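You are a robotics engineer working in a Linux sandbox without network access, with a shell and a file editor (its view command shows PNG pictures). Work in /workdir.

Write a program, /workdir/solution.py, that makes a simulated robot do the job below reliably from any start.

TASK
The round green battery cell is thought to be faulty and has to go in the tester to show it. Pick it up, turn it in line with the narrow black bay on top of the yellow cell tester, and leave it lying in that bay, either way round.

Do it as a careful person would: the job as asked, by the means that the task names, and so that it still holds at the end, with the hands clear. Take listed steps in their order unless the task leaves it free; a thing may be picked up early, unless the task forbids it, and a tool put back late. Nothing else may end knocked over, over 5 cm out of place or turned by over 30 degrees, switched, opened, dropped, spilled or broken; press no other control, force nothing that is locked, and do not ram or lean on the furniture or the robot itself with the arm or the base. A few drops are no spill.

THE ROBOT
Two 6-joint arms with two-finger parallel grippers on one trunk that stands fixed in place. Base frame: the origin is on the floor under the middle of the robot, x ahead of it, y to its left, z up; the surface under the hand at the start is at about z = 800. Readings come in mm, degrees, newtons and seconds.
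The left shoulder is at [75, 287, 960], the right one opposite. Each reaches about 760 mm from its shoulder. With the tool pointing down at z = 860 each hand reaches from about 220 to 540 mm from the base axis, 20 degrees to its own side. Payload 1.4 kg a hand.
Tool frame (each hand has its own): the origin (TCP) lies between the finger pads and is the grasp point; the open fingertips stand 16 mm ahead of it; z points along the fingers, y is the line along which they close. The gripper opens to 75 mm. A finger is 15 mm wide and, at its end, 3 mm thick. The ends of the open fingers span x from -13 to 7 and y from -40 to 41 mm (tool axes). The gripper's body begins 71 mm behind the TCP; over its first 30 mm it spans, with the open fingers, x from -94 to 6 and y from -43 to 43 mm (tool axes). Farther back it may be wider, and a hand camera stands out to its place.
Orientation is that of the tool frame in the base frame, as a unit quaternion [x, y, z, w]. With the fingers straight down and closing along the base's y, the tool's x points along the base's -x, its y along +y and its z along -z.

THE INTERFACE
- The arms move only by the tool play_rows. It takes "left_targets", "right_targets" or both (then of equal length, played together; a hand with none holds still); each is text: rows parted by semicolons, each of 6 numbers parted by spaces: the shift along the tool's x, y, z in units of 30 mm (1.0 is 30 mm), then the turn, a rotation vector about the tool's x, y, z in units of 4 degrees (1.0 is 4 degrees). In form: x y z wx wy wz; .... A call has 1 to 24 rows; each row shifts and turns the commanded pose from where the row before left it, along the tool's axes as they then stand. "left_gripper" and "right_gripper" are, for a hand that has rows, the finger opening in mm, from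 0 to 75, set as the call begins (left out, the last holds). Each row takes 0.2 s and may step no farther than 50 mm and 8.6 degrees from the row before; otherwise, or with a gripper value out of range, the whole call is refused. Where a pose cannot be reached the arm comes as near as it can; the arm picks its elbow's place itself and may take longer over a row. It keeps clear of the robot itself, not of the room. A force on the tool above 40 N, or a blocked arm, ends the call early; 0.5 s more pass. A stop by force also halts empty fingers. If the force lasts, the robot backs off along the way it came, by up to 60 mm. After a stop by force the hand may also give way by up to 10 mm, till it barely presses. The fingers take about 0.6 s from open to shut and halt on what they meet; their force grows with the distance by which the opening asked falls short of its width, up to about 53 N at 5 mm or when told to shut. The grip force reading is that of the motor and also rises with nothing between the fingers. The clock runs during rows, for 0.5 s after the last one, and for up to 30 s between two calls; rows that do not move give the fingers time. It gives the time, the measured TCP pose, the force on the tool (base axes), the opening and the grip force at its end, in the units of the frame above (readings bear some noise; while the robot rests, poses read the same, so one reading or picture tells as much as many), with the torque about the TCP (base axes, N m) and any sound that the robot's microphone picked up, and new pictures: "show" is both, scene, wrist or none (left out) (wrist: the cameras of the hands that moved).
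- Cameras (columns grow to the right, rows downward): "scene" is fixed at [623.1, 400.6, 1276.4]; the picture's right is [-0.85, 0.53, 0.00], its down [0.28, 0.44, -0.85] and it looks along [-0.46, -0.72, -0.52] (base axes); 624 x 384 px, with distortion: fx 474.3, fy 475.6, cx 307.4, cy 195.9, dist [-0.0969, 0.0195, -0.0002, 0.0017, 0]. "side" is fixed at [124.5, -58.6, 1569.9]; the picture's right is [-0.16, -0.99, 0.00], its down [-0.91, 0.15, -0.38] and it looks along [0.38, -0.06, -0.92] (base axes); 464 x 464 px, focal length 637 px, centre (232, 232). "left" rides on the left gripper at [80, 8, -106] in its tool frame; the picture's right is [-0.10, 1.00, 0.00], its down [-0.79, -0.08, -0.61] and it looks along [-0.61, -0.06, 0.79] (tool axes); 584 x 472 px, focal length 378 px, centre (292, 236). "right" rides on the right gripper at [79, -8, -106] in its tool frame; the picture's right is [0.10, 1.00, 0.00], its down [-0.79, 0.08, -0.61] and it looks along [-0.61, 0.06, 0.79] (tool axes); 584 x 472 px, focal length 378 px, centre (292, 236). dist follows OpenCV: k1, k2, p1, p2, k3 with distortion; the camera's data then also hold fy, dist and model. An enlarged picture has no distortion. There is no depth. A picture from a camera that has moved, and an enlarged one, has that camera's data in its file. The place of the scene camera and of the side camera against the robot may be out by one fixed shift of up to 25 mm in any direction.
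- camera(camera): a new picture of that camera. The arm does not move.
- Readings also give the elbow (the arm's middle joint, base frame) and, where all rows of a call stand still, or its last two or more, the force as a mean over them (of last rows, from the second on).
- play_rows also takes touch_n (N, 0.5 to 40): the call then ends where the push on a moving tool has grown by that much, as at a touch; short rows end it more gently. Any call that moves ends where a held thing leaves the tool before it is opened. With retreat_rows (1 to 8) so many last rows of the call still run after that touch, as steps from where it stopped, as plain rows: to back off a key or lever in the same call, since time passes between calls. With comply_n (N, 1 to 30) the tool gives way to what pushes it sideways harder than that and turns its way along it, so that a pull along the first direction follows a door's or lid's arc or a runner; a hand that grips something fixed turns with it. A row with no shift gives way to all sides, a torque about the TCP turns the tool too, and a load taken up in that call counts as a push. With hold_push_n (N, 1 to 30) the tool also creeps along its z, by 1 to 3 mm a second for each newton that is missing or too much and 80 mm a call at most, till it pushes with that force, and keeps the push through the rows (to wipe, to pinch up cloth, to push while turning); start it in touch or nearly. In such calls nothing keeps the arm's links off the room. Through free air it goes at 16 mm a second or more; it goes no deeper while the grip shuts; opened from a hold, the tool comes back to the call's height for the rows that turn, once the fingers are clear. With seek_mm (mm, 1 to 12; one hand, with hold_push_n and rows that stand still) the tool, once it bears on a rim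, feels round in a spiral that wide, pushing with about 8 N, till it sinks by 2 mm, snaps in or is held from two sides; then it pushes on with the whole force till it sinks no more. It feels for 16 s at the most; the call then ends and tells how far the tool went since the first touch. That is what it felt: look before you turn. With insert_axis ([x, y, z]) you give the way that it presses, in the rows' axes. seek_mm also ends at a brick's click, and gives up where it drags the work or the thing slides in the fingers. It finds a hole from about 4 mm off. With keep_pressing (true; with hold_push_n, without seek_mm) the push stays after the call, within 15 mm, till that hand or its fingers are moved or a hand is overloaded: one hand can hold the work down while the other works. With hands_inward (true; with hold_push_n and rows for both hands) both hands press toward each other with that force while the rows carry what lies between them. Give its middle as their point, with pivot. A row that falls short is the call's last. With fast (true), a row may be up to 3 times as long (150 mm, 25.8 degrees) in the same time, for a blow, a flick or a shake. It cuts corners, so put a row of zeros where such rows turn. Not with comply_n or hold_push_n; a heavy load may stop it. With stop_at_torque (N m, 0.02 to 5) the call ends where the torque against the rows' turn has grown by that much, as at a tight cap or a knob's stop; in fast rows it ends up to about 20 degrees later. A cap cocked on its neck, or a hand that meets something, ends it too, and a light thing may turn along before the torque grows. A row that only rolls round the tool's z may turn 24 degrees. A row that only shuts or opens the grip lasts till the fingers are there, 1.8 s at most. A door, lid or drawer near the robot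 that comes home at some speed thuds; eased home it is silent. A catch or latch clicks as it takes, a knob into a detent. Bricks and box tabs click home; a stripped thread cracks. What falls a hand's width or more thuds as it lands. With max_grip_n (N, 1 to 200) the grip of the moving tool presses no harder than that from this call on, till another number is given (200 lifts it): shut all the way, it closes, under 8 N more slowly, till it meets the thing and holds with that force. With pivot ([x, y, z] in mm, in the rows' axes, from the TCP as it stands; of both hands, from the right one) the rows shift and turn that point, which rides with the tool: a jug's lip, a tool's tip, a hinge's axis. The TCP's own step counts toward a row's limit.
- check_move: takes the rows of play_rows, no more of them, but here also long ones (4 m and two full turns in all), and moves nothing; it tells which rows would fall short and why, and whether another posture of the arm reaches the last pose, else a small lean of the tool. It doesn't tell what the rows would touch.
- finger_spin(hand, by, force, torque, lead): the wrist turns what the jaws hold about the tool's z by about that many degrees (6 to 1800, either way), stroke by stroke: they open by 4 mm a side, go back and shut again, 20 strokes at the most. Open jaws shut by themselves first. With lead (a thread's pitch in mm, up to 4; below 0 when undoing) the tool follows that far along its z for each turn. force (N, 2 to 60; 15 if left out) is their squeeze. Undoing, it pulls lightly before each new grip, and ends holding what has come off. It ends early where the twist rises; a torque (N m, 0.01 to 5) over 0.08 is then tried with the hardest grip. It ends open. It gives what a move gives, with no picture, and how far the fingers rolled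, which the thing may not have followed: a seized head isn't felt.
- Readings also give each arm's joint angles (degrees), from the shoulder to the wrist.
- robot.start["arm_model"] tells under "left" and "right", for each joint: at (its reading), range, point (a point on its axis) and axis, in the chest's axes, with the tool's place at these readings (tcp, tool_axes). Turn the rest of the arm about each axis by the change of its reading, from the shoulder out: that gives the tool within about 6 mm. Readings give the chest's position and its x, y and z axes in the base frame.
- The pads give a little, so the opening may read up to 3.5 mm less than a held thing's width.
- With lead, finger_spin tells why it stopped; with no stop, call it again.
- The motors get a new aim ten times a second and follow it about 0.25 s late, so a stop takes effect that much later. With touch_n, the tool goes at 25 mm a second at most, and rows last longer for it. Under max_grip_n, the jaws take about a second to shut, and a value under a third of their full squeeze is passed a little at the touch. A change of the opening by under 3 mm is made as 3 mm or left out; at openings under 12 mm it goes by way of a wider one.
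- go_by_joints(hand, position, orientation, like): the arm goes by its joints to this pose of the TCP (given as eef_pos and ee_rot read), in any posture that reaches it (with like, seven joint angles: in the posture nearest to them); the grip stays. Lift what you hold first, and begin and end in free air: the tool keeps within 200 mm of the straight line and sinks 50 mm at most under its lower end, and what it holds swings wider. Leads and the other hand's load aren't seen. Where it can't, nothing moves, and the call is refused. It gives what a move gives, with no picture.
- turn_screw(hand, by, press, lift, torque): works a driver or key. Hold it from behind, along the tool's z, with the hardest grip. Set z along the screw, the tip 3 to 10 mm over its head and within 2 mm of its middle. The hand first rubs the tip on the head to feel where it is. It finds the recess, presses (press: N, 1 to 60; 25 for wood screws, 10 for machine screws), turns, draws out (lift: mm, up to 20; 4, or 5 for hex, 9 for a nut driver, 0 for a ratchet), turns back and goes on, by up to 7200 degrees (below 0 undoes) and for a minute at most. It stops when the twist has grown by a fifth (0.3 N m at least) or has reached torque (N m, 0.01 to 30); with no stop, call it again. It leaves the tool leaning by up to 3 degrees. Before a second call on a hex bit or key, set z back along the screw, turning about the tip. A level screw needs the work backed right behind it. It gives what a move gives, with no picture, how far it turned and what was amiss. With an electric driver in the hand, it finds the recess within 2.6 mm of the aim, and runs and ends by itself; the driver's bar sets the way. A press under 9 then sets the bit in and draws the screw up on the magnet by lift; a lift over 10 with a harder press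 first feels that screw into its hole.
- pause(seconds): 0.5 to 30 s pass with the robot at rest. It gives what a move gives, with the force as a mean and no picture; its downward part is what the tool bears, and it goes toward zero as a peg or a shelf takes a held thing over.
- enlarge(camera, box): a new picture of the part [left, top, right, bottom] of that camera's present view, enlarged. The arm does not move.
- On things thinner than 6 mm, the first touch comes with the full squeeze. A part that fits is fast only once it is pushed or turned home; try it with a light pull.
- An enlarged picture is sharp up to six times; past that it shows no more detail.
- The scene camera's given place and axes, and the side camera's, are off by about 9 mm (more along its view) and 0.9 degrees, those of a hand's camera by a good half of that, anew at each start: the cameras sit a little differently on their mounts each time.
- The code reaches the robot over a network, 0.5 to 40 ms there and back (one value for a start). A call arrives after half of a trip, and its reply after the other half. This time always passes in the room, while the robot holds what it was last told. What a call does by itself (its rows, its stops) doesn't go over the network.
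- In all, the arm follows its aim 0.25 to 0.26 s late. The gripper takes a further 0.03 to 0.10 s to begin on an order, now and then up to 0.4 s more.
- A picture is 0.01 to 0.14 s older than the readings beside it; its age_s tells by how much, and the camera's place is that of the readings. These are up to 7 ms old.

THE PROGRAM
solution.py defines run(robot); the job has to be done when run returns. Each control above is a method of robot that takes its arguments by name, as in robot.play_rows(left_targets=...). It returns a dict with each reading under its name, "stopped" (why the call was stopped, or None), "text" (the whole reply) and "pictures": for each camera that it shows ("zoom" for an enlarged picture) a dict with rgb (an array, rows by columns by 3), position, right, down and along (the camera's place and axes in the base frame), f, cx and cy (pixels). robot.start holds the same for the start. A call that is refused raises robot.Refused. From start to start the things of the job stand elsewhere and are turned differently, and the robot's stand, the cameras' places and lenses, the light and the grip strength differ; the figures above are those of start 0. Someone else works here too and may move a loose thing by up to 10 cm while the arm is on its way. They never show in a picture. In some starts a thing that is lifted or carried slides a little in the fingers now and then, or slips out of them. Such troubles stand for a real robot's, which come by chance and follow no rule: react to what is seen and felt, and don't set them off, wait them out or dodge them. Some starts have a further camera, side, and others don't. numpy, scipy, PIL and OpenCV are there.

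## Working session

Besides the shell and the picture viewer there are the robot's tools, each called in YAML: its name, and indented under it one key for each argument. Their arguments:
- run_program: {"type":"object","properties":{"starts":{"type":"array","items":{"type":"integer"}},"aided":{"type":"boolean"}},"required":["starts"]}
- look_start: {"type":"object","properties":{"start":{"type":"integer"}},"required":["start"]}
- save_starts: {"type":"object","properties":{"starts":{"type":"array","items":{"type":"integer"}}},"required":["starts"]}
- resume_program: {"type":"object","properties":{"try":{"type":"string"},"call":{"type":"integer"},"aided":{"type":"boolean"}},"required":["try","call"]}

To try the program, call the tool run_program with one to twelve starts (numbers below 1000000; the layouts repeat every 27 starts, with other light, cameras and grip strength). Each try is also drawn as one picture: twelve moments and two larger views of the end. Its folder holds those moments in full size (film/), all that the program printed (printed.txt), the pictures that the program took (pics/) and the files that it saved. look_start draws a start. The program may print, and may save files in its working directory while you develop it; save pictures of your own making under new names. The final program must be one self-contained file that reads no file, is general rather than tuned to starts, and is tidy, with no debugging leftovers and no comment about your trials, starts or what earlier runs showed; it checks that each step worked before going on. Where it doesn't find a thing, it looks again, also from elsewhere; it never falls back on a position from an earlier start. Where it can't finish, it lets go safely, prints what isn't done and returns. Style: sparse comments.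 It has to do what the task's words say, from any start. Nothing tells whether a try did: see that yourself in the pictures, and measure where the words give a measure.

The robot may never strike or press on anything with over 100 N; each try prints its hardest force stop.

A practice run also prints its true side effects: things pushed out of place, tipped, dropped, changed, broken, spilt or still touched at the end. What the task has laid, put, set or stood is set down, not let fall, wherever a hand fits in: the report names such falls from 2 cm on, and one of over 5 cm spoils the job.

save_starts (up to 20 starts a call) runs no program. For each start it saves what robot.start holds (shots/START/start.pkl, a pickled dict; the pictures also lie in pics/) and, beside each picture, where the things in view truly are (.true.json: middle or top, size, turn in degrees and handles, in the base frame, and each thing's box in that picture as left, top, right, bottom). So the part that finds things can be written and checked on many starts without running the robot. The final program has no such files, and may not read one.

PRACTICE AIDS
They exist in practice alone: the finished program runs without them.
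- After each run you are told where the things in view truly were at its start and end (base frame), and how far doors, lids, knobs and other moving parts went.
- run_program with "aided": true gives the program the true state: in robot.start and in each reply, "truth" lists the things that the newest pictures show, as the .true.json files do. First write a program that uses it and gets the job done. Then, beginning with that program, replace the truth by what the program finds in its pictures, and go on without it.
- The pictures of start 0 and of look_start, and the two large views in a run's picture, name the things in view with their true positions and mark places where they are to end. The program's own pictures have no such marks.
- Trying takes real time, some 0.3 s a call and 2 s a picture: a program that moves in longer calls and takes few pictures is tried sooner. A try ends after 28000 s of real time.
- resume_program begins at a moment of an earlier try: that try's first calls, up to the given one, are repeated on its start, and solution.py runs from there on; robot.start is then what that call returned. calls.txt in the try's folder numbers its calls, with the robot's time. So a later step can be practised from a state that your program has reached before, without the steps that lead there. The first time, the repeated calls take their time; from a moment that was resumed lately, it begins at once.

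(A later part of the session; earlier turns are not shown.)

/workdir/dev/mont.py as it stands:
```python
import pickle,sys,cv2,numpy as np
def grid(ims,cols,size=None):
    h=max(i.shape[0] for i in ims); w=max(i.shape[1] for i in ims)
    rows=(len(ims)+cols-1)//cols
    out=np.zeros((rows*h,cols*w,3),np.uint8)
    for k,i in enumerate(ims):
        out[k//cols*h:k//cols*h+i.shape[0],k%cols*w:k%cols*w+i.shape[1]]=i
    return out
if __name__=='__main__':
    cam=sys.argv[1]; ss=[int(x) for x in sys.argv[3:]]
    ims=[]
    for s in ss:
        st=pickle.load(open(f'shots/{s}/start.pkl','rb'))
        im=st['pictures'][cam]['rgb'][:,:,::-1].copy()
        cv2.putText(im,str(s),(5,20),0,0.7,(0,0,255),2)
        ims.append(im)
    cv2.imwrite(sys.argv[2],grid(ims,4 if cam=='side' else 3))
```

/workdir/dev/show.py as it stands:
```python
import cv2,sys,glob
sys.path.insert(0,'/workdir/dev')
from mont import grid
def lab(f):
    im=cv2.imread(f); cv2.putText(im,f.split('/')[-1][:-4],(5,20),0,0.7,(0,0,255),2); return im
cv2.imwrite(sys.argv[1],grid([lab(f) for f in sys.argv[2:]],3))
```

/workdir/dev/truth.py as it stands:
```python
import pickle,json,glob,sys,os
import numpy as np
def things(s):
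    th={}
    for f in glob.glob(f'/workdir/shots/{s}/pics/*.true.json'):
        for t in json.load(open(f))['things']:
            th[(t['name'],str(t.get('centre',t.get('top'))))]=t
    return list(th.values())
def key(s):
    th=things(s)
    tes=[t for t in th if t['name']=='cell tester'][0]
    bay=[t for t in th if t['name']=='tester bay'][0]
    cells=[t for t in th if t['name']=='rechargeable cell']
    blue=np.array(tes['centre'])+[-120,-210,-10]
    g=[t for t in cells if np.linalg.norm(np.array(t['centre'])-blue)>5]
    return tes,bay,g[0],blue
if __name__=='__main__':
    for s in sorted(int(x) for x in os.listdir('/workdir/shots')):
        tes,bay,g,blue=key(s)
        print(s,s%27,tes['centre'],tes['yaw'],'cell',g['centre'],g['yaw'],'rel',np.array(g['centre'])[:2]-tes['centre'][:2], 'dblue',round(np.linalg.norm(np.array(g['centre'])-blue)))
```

```bash
cd /workdir; python3 dev/truth.py | head -27; python3 dev/mont.py scene dev/m1.png 0 1 2 3 4 5 6 7 8 9 10 11; ls runs/007_start3/pics | head -100; cat shots/0/pics/000_scene.true.json | head -c 2500
```

```text
0 0 [460.0, -31.0, 817.0] 0.0 cell [451.0, -184.0, 807.0] -108.0 rel [  -9. -153.] dblue 125
1 1 [441.0, 10.0, 817.0] 0.0 cell [383.0, -97.0, 807.0] -110.0 rel [ -58. -107.] dblue 120
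2 2 [460.0, -26.0, 817.0] 0.0 cell [317.0, -117.0, 807.0] -8.0 rel [-143.  -91.] dblue 121
3 3 [357.0, 60.0, 817.0] 0.0 cell [232.0, 71.0, 807.0] -122.0 rel [-125.   11.] dblue 221
4 4 [510.0, -59.0, 817.0] 0.0 cell [401.0, -71.0, 807.0] 123.0 rel [-109.  -12.] dblue 198
5 5 [460.0, -64.0, 817.0] 0.0 cell [365.0, -100.0, 807.0] -177.0 rel [-95. -36.] dblue 176
6 6 [460.0, -36.0, 817.0] 0.0 cell [332.0, -172.0, 807.0] -40.0 rel [-128. -136.] dblue 74
7 7 [338.0, 10.0, 817.0] 0.0 cell [265.0, -156.0, 807.0] -51.0 rel [ -73. -166.] dblue 64
8 8 [509.0, 60.0, 817.0] 0.0 cell [371.0, -38.0, 807.0] 178.0 rel [-138.  -98.] dblue 113
9 9 [444.0, 60.0, 817.0] 0.0 cell [373.0, -77.0, 807.0] 164.0 rel [ -71. -137.] dblue 88
10 10 [638.0, 110.0, 817.0] 0.0 cell [607.0, 9.0, 807.0] 64.0 rel [ -31. -101.] dblue 141
11 11 [353.0, 60.0, 817.0] 0.0 cell [261.0, -73.0, 807.0] 145.0 rel [ -92. -133.] dblue 82
12 12 [381.0, 60.0, 817.0] 0.0 cell [281.0, 74.0, 807.0] 108.0 rel [-100.   14.] dblue 225
13 13 [460.0, -8.0, 817.0] 0.0 cell [316.0, -76.0, 807.0] 72.0 rel [-144.  -68.] dblue 144
14 14 [360.0, 60.0, 817.0] 0.0 cell [365.0, -59.0, 807.0] 52.0 rel [   5. -119.] dblue 155
15 15 [510.0, -100.0, 817.0] 0.0 cell [422.0, -86.0, 807.0] 147.0 rel [-88.  14.] dblue 226
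16 16 [400.0, -40.0, 817.0] 0.0 cell [300.0, -123.0, 807.0] -174.0 rel [-100.  -83.] dblue 129
17 17 [399.0, 60.0, 817.0] 0.0 cell [284.0, -80.0, 807.0] 47.0 rel [-115. -140.] dblue 70
18 18 [511.0, 60.0, 817.0] 0.0 cell [321.0, 87.0, 807.0] 99.0 rel [-190.   27.] dblue 247
19 19 [440.0, 10.0, 817.0] 0.0 cell [404.0, -91.0, 807.0] -160.0 rel [ -36. -101.] dblue 138
20 20 [534.0, 10.0, 817.0] 0.0 cell [395.0, -117.0, 807.0] 35.0 rel [-139. -127.] dblue 85
21 21 [418.0, 60.0, 817.0] 0.0 cell [212.0, 39.0, 807.0] 81.0 rel [-206.  -21.] dblue 208
22 22 [420.0, 110.0, 817.0] 0.0 cell [301.0, 0.0, 807.0] -164.0 rel [-119. -110.] dblue 100
23 23 [460.0, -52.0, 817.0] 0.0 cell [222.0, -94.0, 807.0] -148.0 rel [-238.  -42.] dblue 205
24 24 [384.0, 60.0, 817.0] 0.0 cell [357.0, -89.0, 807.0] 38.0 rel [ -27. -149.] dblue 111
25 25 [460.0, -77.0, 817.0] 0.0 cell [311.0, -52.0, 807.0] 117.0 rel [-149.   25.] dblue 237
26 26 [460.0, 39.0, 817.0] 0.0 cell [386.0, 114.0, 807.0] 92.0 rel [-74.  75.] dblue 289
000_left.json
000_left.png
000_right.json
000_right.png
000_scene.json
000_scene.png
000_side.json
000_side.png
002_left.json
002_left.png
004_zoom.json
004_zoom.png
005_left.json
005_left.png
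006_zoom.json
006_zoom.png
007_left.json
007_left.png
009_zoom.json
009_zoom.png
010_left.json
010_left.png
011_zoom.json
011_zoom.png
012_left.json
012_left.png
014_zoom.json
014_zoom.png
015_left.json
015_left.png
016_zoom.json
016_zoom.png
017_left.json
017_left.png
018_zoom.json
018_zoom.png
019_zoom.json
019_zoom.png
021_left.json
021_left.png
022_zoom.json
022_zoom.png
023_zoom.json
023_zoom.png
024_left.json
024_left.png
025_zoom.json
025_zoom.png
026_zoom.json
026_zoom.png
027_scene.json
027_scene.png
028_zoom.json
028_zoom.png
029_left.json
029_left.png
030_zoom.json
030_zoom.png
031_zoom.json
031_zoom.png
032_scene.json
032_scene.png
033_zoom.json
033_zoom.png
035_right.json
035_right.png
036_zoom.json
036_zoom.png
{"time_s": 0.0, "things": [{"name": "rechargeable cell", "centre": [451.0, -184.0, 807.0], "size": [50.0, 14.0, 14.0], "yaw": -108.0, "tilt": 0, "foot_top_z": [800.0, 814.0], "box": [196, 244, 206, 270]}, {"name": "tester bay", "top": [459.0, -7.0, 822.0], "size": [53.0, 18.0], "yaw": 0.0}, {"name": "rechargeable cell", "centre": [340.0, -241.0, 807.0], "size": [50.0, 14.0, 14.0], "yaw": -90.0, "tilt": 0, "foot_top_z": [800.0, 814.0], "box": [239, 209, 257, 229]}, {"name": "tester spring contact", "centre": [435.0, -7.0, 829.0], "moves": "slides", "axis": [-1.0, 0.0, 0.0], "now": -0.0, "shut_open": [0.0, 4.0], "box": [259, 304, 266, 316]}, {"name": "cell tester", "centre": [460.0, -31.0, 817.0], "size": [90.0, 95.0, 34.0], "yaw": 0.0, "tilt": 0, "foot_top_z": [800.0, 834.0], "box": [193, 281, 282, 356]}, {"name": "compartment divider", "centre": [539.0, -193.0, 821.0], "size": [4.0, 56.0, 39.0], "yaw": -90.0, "tilt": 0, "foot_top_z": [802.0, 841.0], "box": [123, 249, 164, 280]}, {"name": "flex film bag", "centre": [559.0, -218.0, 841.0], "corners": [[586.0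, -184.0, 841.0], [534.0, -181.0, 842.0], [538.0, -258.0, 837.0], [577.0, -248.0, 842.0]], "top_z": 842.0, "own_corners": [[534.0, -181.0, 842.0], [538.0, -258.0, 837.0], [577.0, -248.0, 842.0], [586.0, -184.0, 841.0]], "lies_open": 1.0, "box": [107, 235, 146, 269]}, {"name": "compartment divider", "centre": [539.0, -309.0, 821.0], "size": [4.0, 56.0, 39.0], "yaw": -90.0, "tilt": 0, "foot_top_z": [802.0, 841.0], "box": [107, 213, 142, 233]}, {"name": "flex film bag", "centre": [566.0, -227.0, 840.0], "corners": [[602.0, -183.0, 837.0], [531.0, -176.0, 841.0], [534.0, -273.0, 835.0], [598.0, -276.0, 841.0]], "top_z": 841.0, "own_corners": [[531.0, -176.0, 841.0], [534.0, -273.0, 835.0], [598.0, -276.0, 841.0], [602.0, -183.0, 837.0]], "lies_open": 1.0, "box": [90, 231, 149, 276]}, {"name": "direction pad", "centre": [527.0, -148.0, 806.0], "size": [27.0, 27.0, 8.0], "yaw": -90.0, "tilt": 0, "foot_top_z": [802.0, 809.0], "box": [153, 280, 172, 296]}, {"name": "large two-key contact pad", "centre": [533.0, -338.0, 806.0], "size": [15.0, 22.0, 2.0], "yaw": -90.0, "tilt": 14, "foot_top_z": [801.0, 810.0]}, {"name": "round four-way contact pad", "centre": [548.0, -293.0, 803.0], "size": [29.0, 30.0, 3.0], "yaw": -90.0, "tilt": 0, "foot_top_z": [802.0, 805.0]}, {"name": "direction pad", "centre": [544.0, -174.0, 806.0], "size": [27.0, 27.0, 8.0], "yaw": -65.0, "tilt": 0, "foot_top_z": [802.0, 809.0], "box": [137
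```

View /workdir/dev/m1.png

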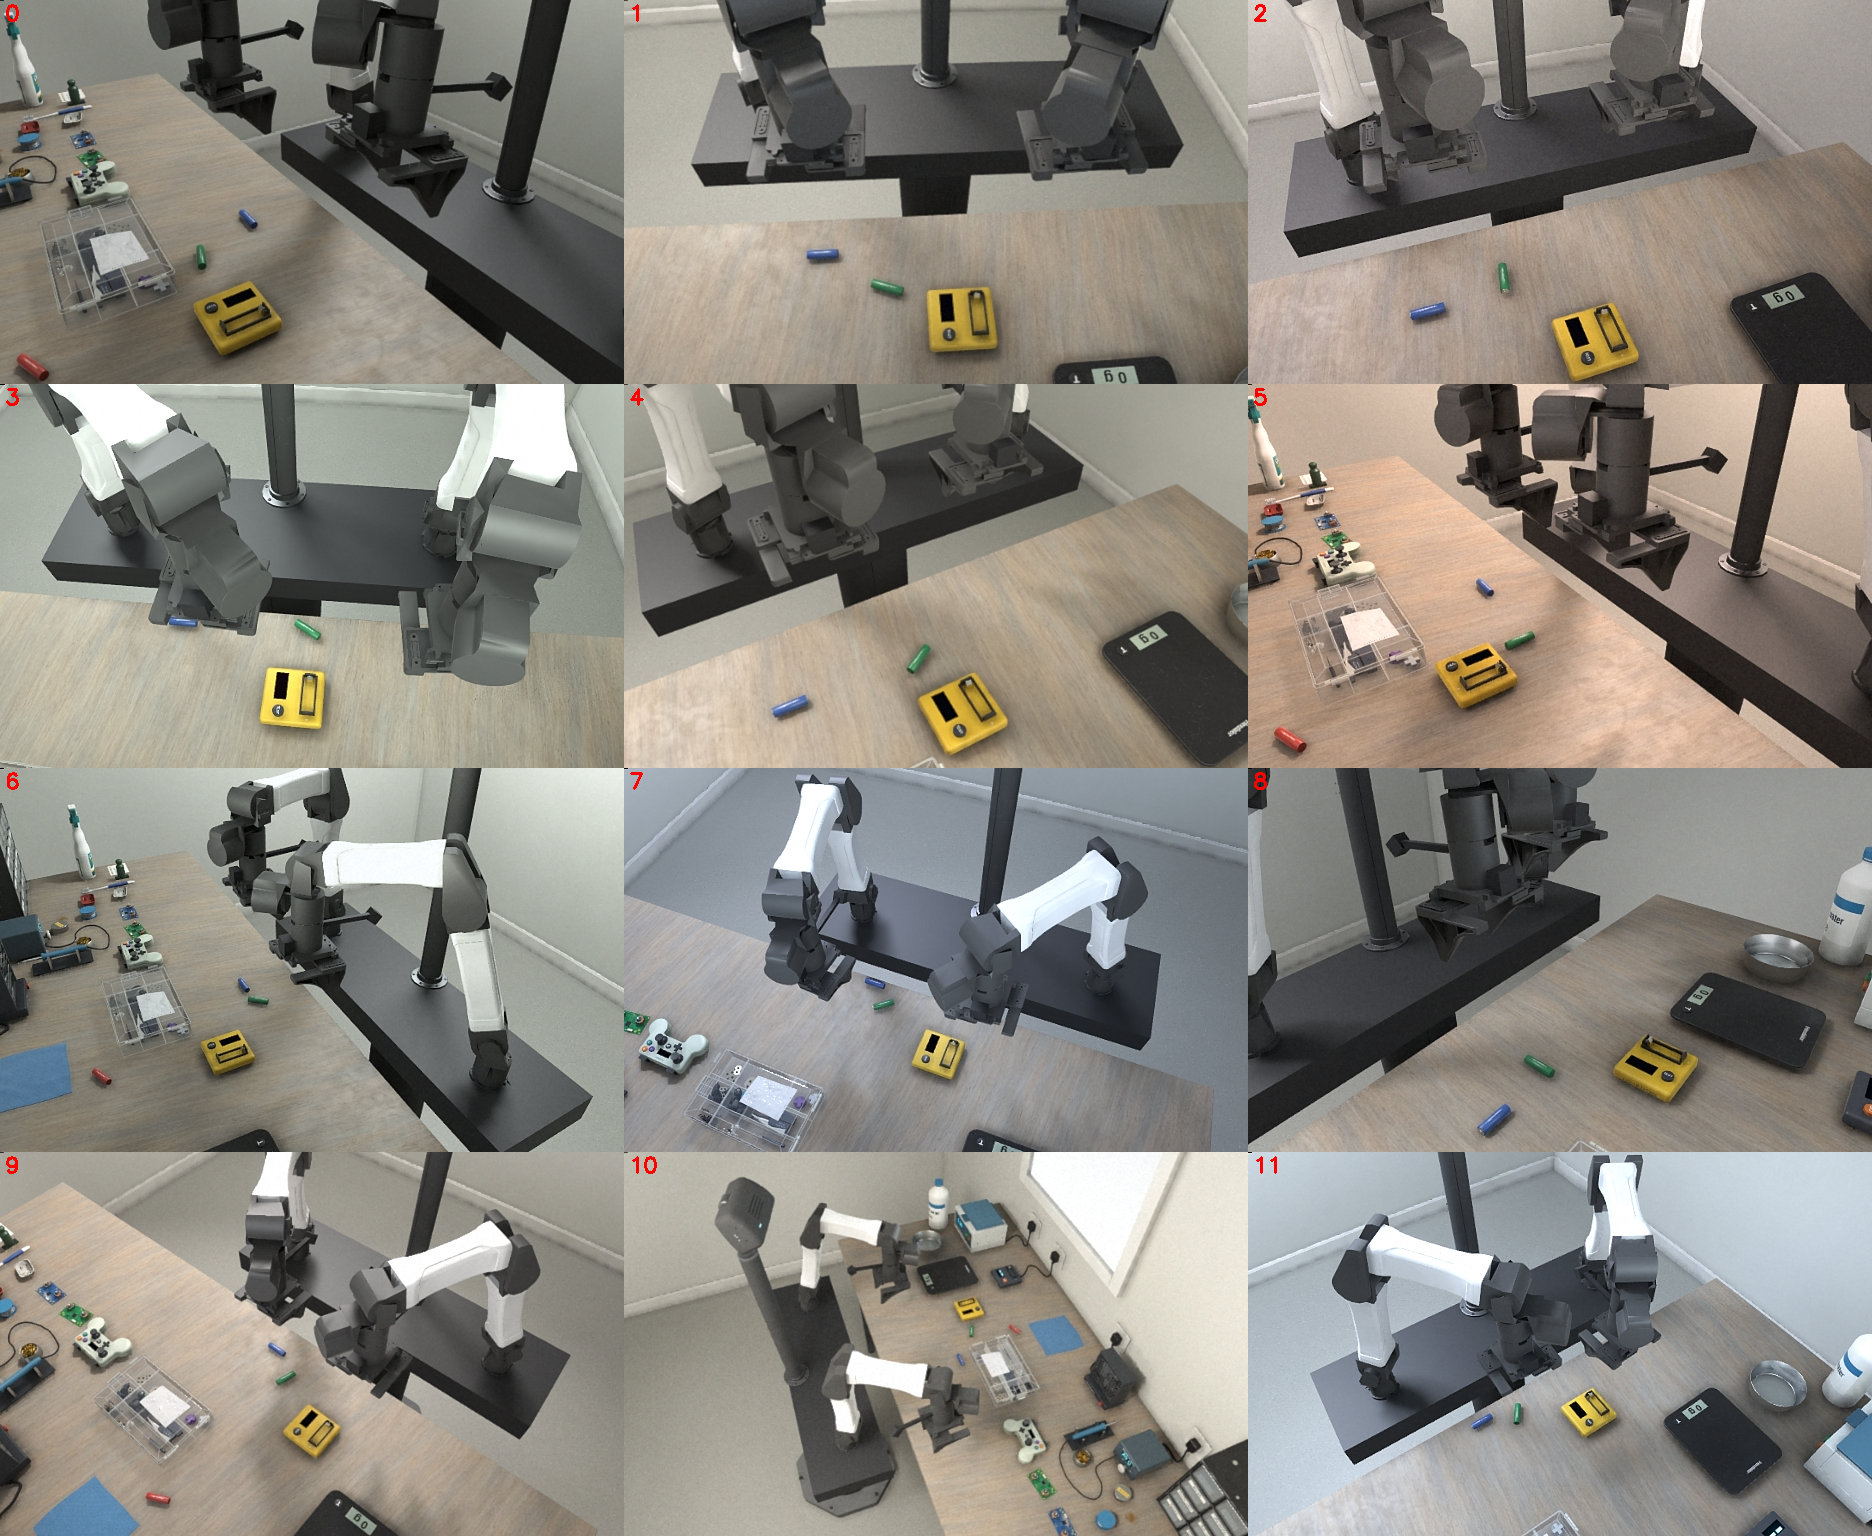

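```bash
cd /workdir; P=runs/007_start3/pics; python3 dev/show.py dev/m1.png $P/002_left.png $P/004_zoom.png $P/012_left.png $P/016_zoom.png $P/017_left.png $P/018_zoom.png $P/021_left.png $P/024_left.png $P/029_left.png; cat dev/e4.py; cat $P/004_zoom.json; cat $P/000_scene.json
```

```text
def run(robot):
    e=Exp(robot); b=np.array(e.th['tester bay']['top'])
    g=[t for t in robot.start['truth'] if t['name']=='rechargeable cell' and abs(t['centre'][1]-71)<3][0]; c=np.array(g['centre'])
    e.jgo('right',[260,-330,960],DOWN)
    h='left'
    for yaw,tilt,off in [(-122,0,[0,0,45]),(-32,0,[0,0,45]),(-32,25,[0,0,45]),(58,0,[0,0,45]),(58,20,[0,0,45]),(10,0,[0,0,45])]:
        R=tool(yaw,tilt); p=c+off
        e.go(h,p,R,'view',show='wrist',still=2)
        m=e.r['pictures'][h]['rgb'].astype(int); m=(m[...,1]-np.maximum(m[...,0],m[...,2])>20); v,u=[int(np.median(a)) for a in np.nonzero(m)]
        v=max(v,61)
        robot.enlarge(camera=h,box=[u-75,v-61,u+75,v+61])
    R=tool(0,0); p=c+[60,80,100]
    for op in(75,45,15,0):
        e.go(h,p,R,'op',show='wrist',still=5,left_gripper=op)
        P,Q=pose(e.r,h)
        for sg in(-1,1): e.zoom(h,P+Q@[0,sg*op/2,6],49)
        if op in(15,0):
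            c2=robot.camera(camera='scene')['pictures']['scene']; e.zoom('scene',P,52,c2)
    e.go(h,[300,100,900],tool(0,0),'x',left_gripper=15)
    e.go('right',[300,-60,880],tool(90,35),'x',show='wrist')
    e.zoom('right',pose(e.r,h)[0],70)
    e.save()
{"position": [279.4, 133.2, 961.7], "right": [0.7976, -0.603, 0.0111], "down": [-0.4806, -0.6244, 0.6157], "along": [-0.3644, -0.4964, -0.7879], "f": 1464.3, "cx": 280.4, "cy": 522.3, "age_s": 0.085}{"position": [582.9, 96.8, 1495.4], "right": [-0.1004, 0.9949, 0.0], "down": [0.8119, 0.082, -0.5779], "along": [-0.575, -0.0581, -0.8161], "f": 435.7, "cx": 307.4, "cy": 195.9, "fy": 436.9, "dist": [-0.0969, 0.0195, -0.0002, 0.0017, 0], "model": "radial", "age_s": 0.075}
```

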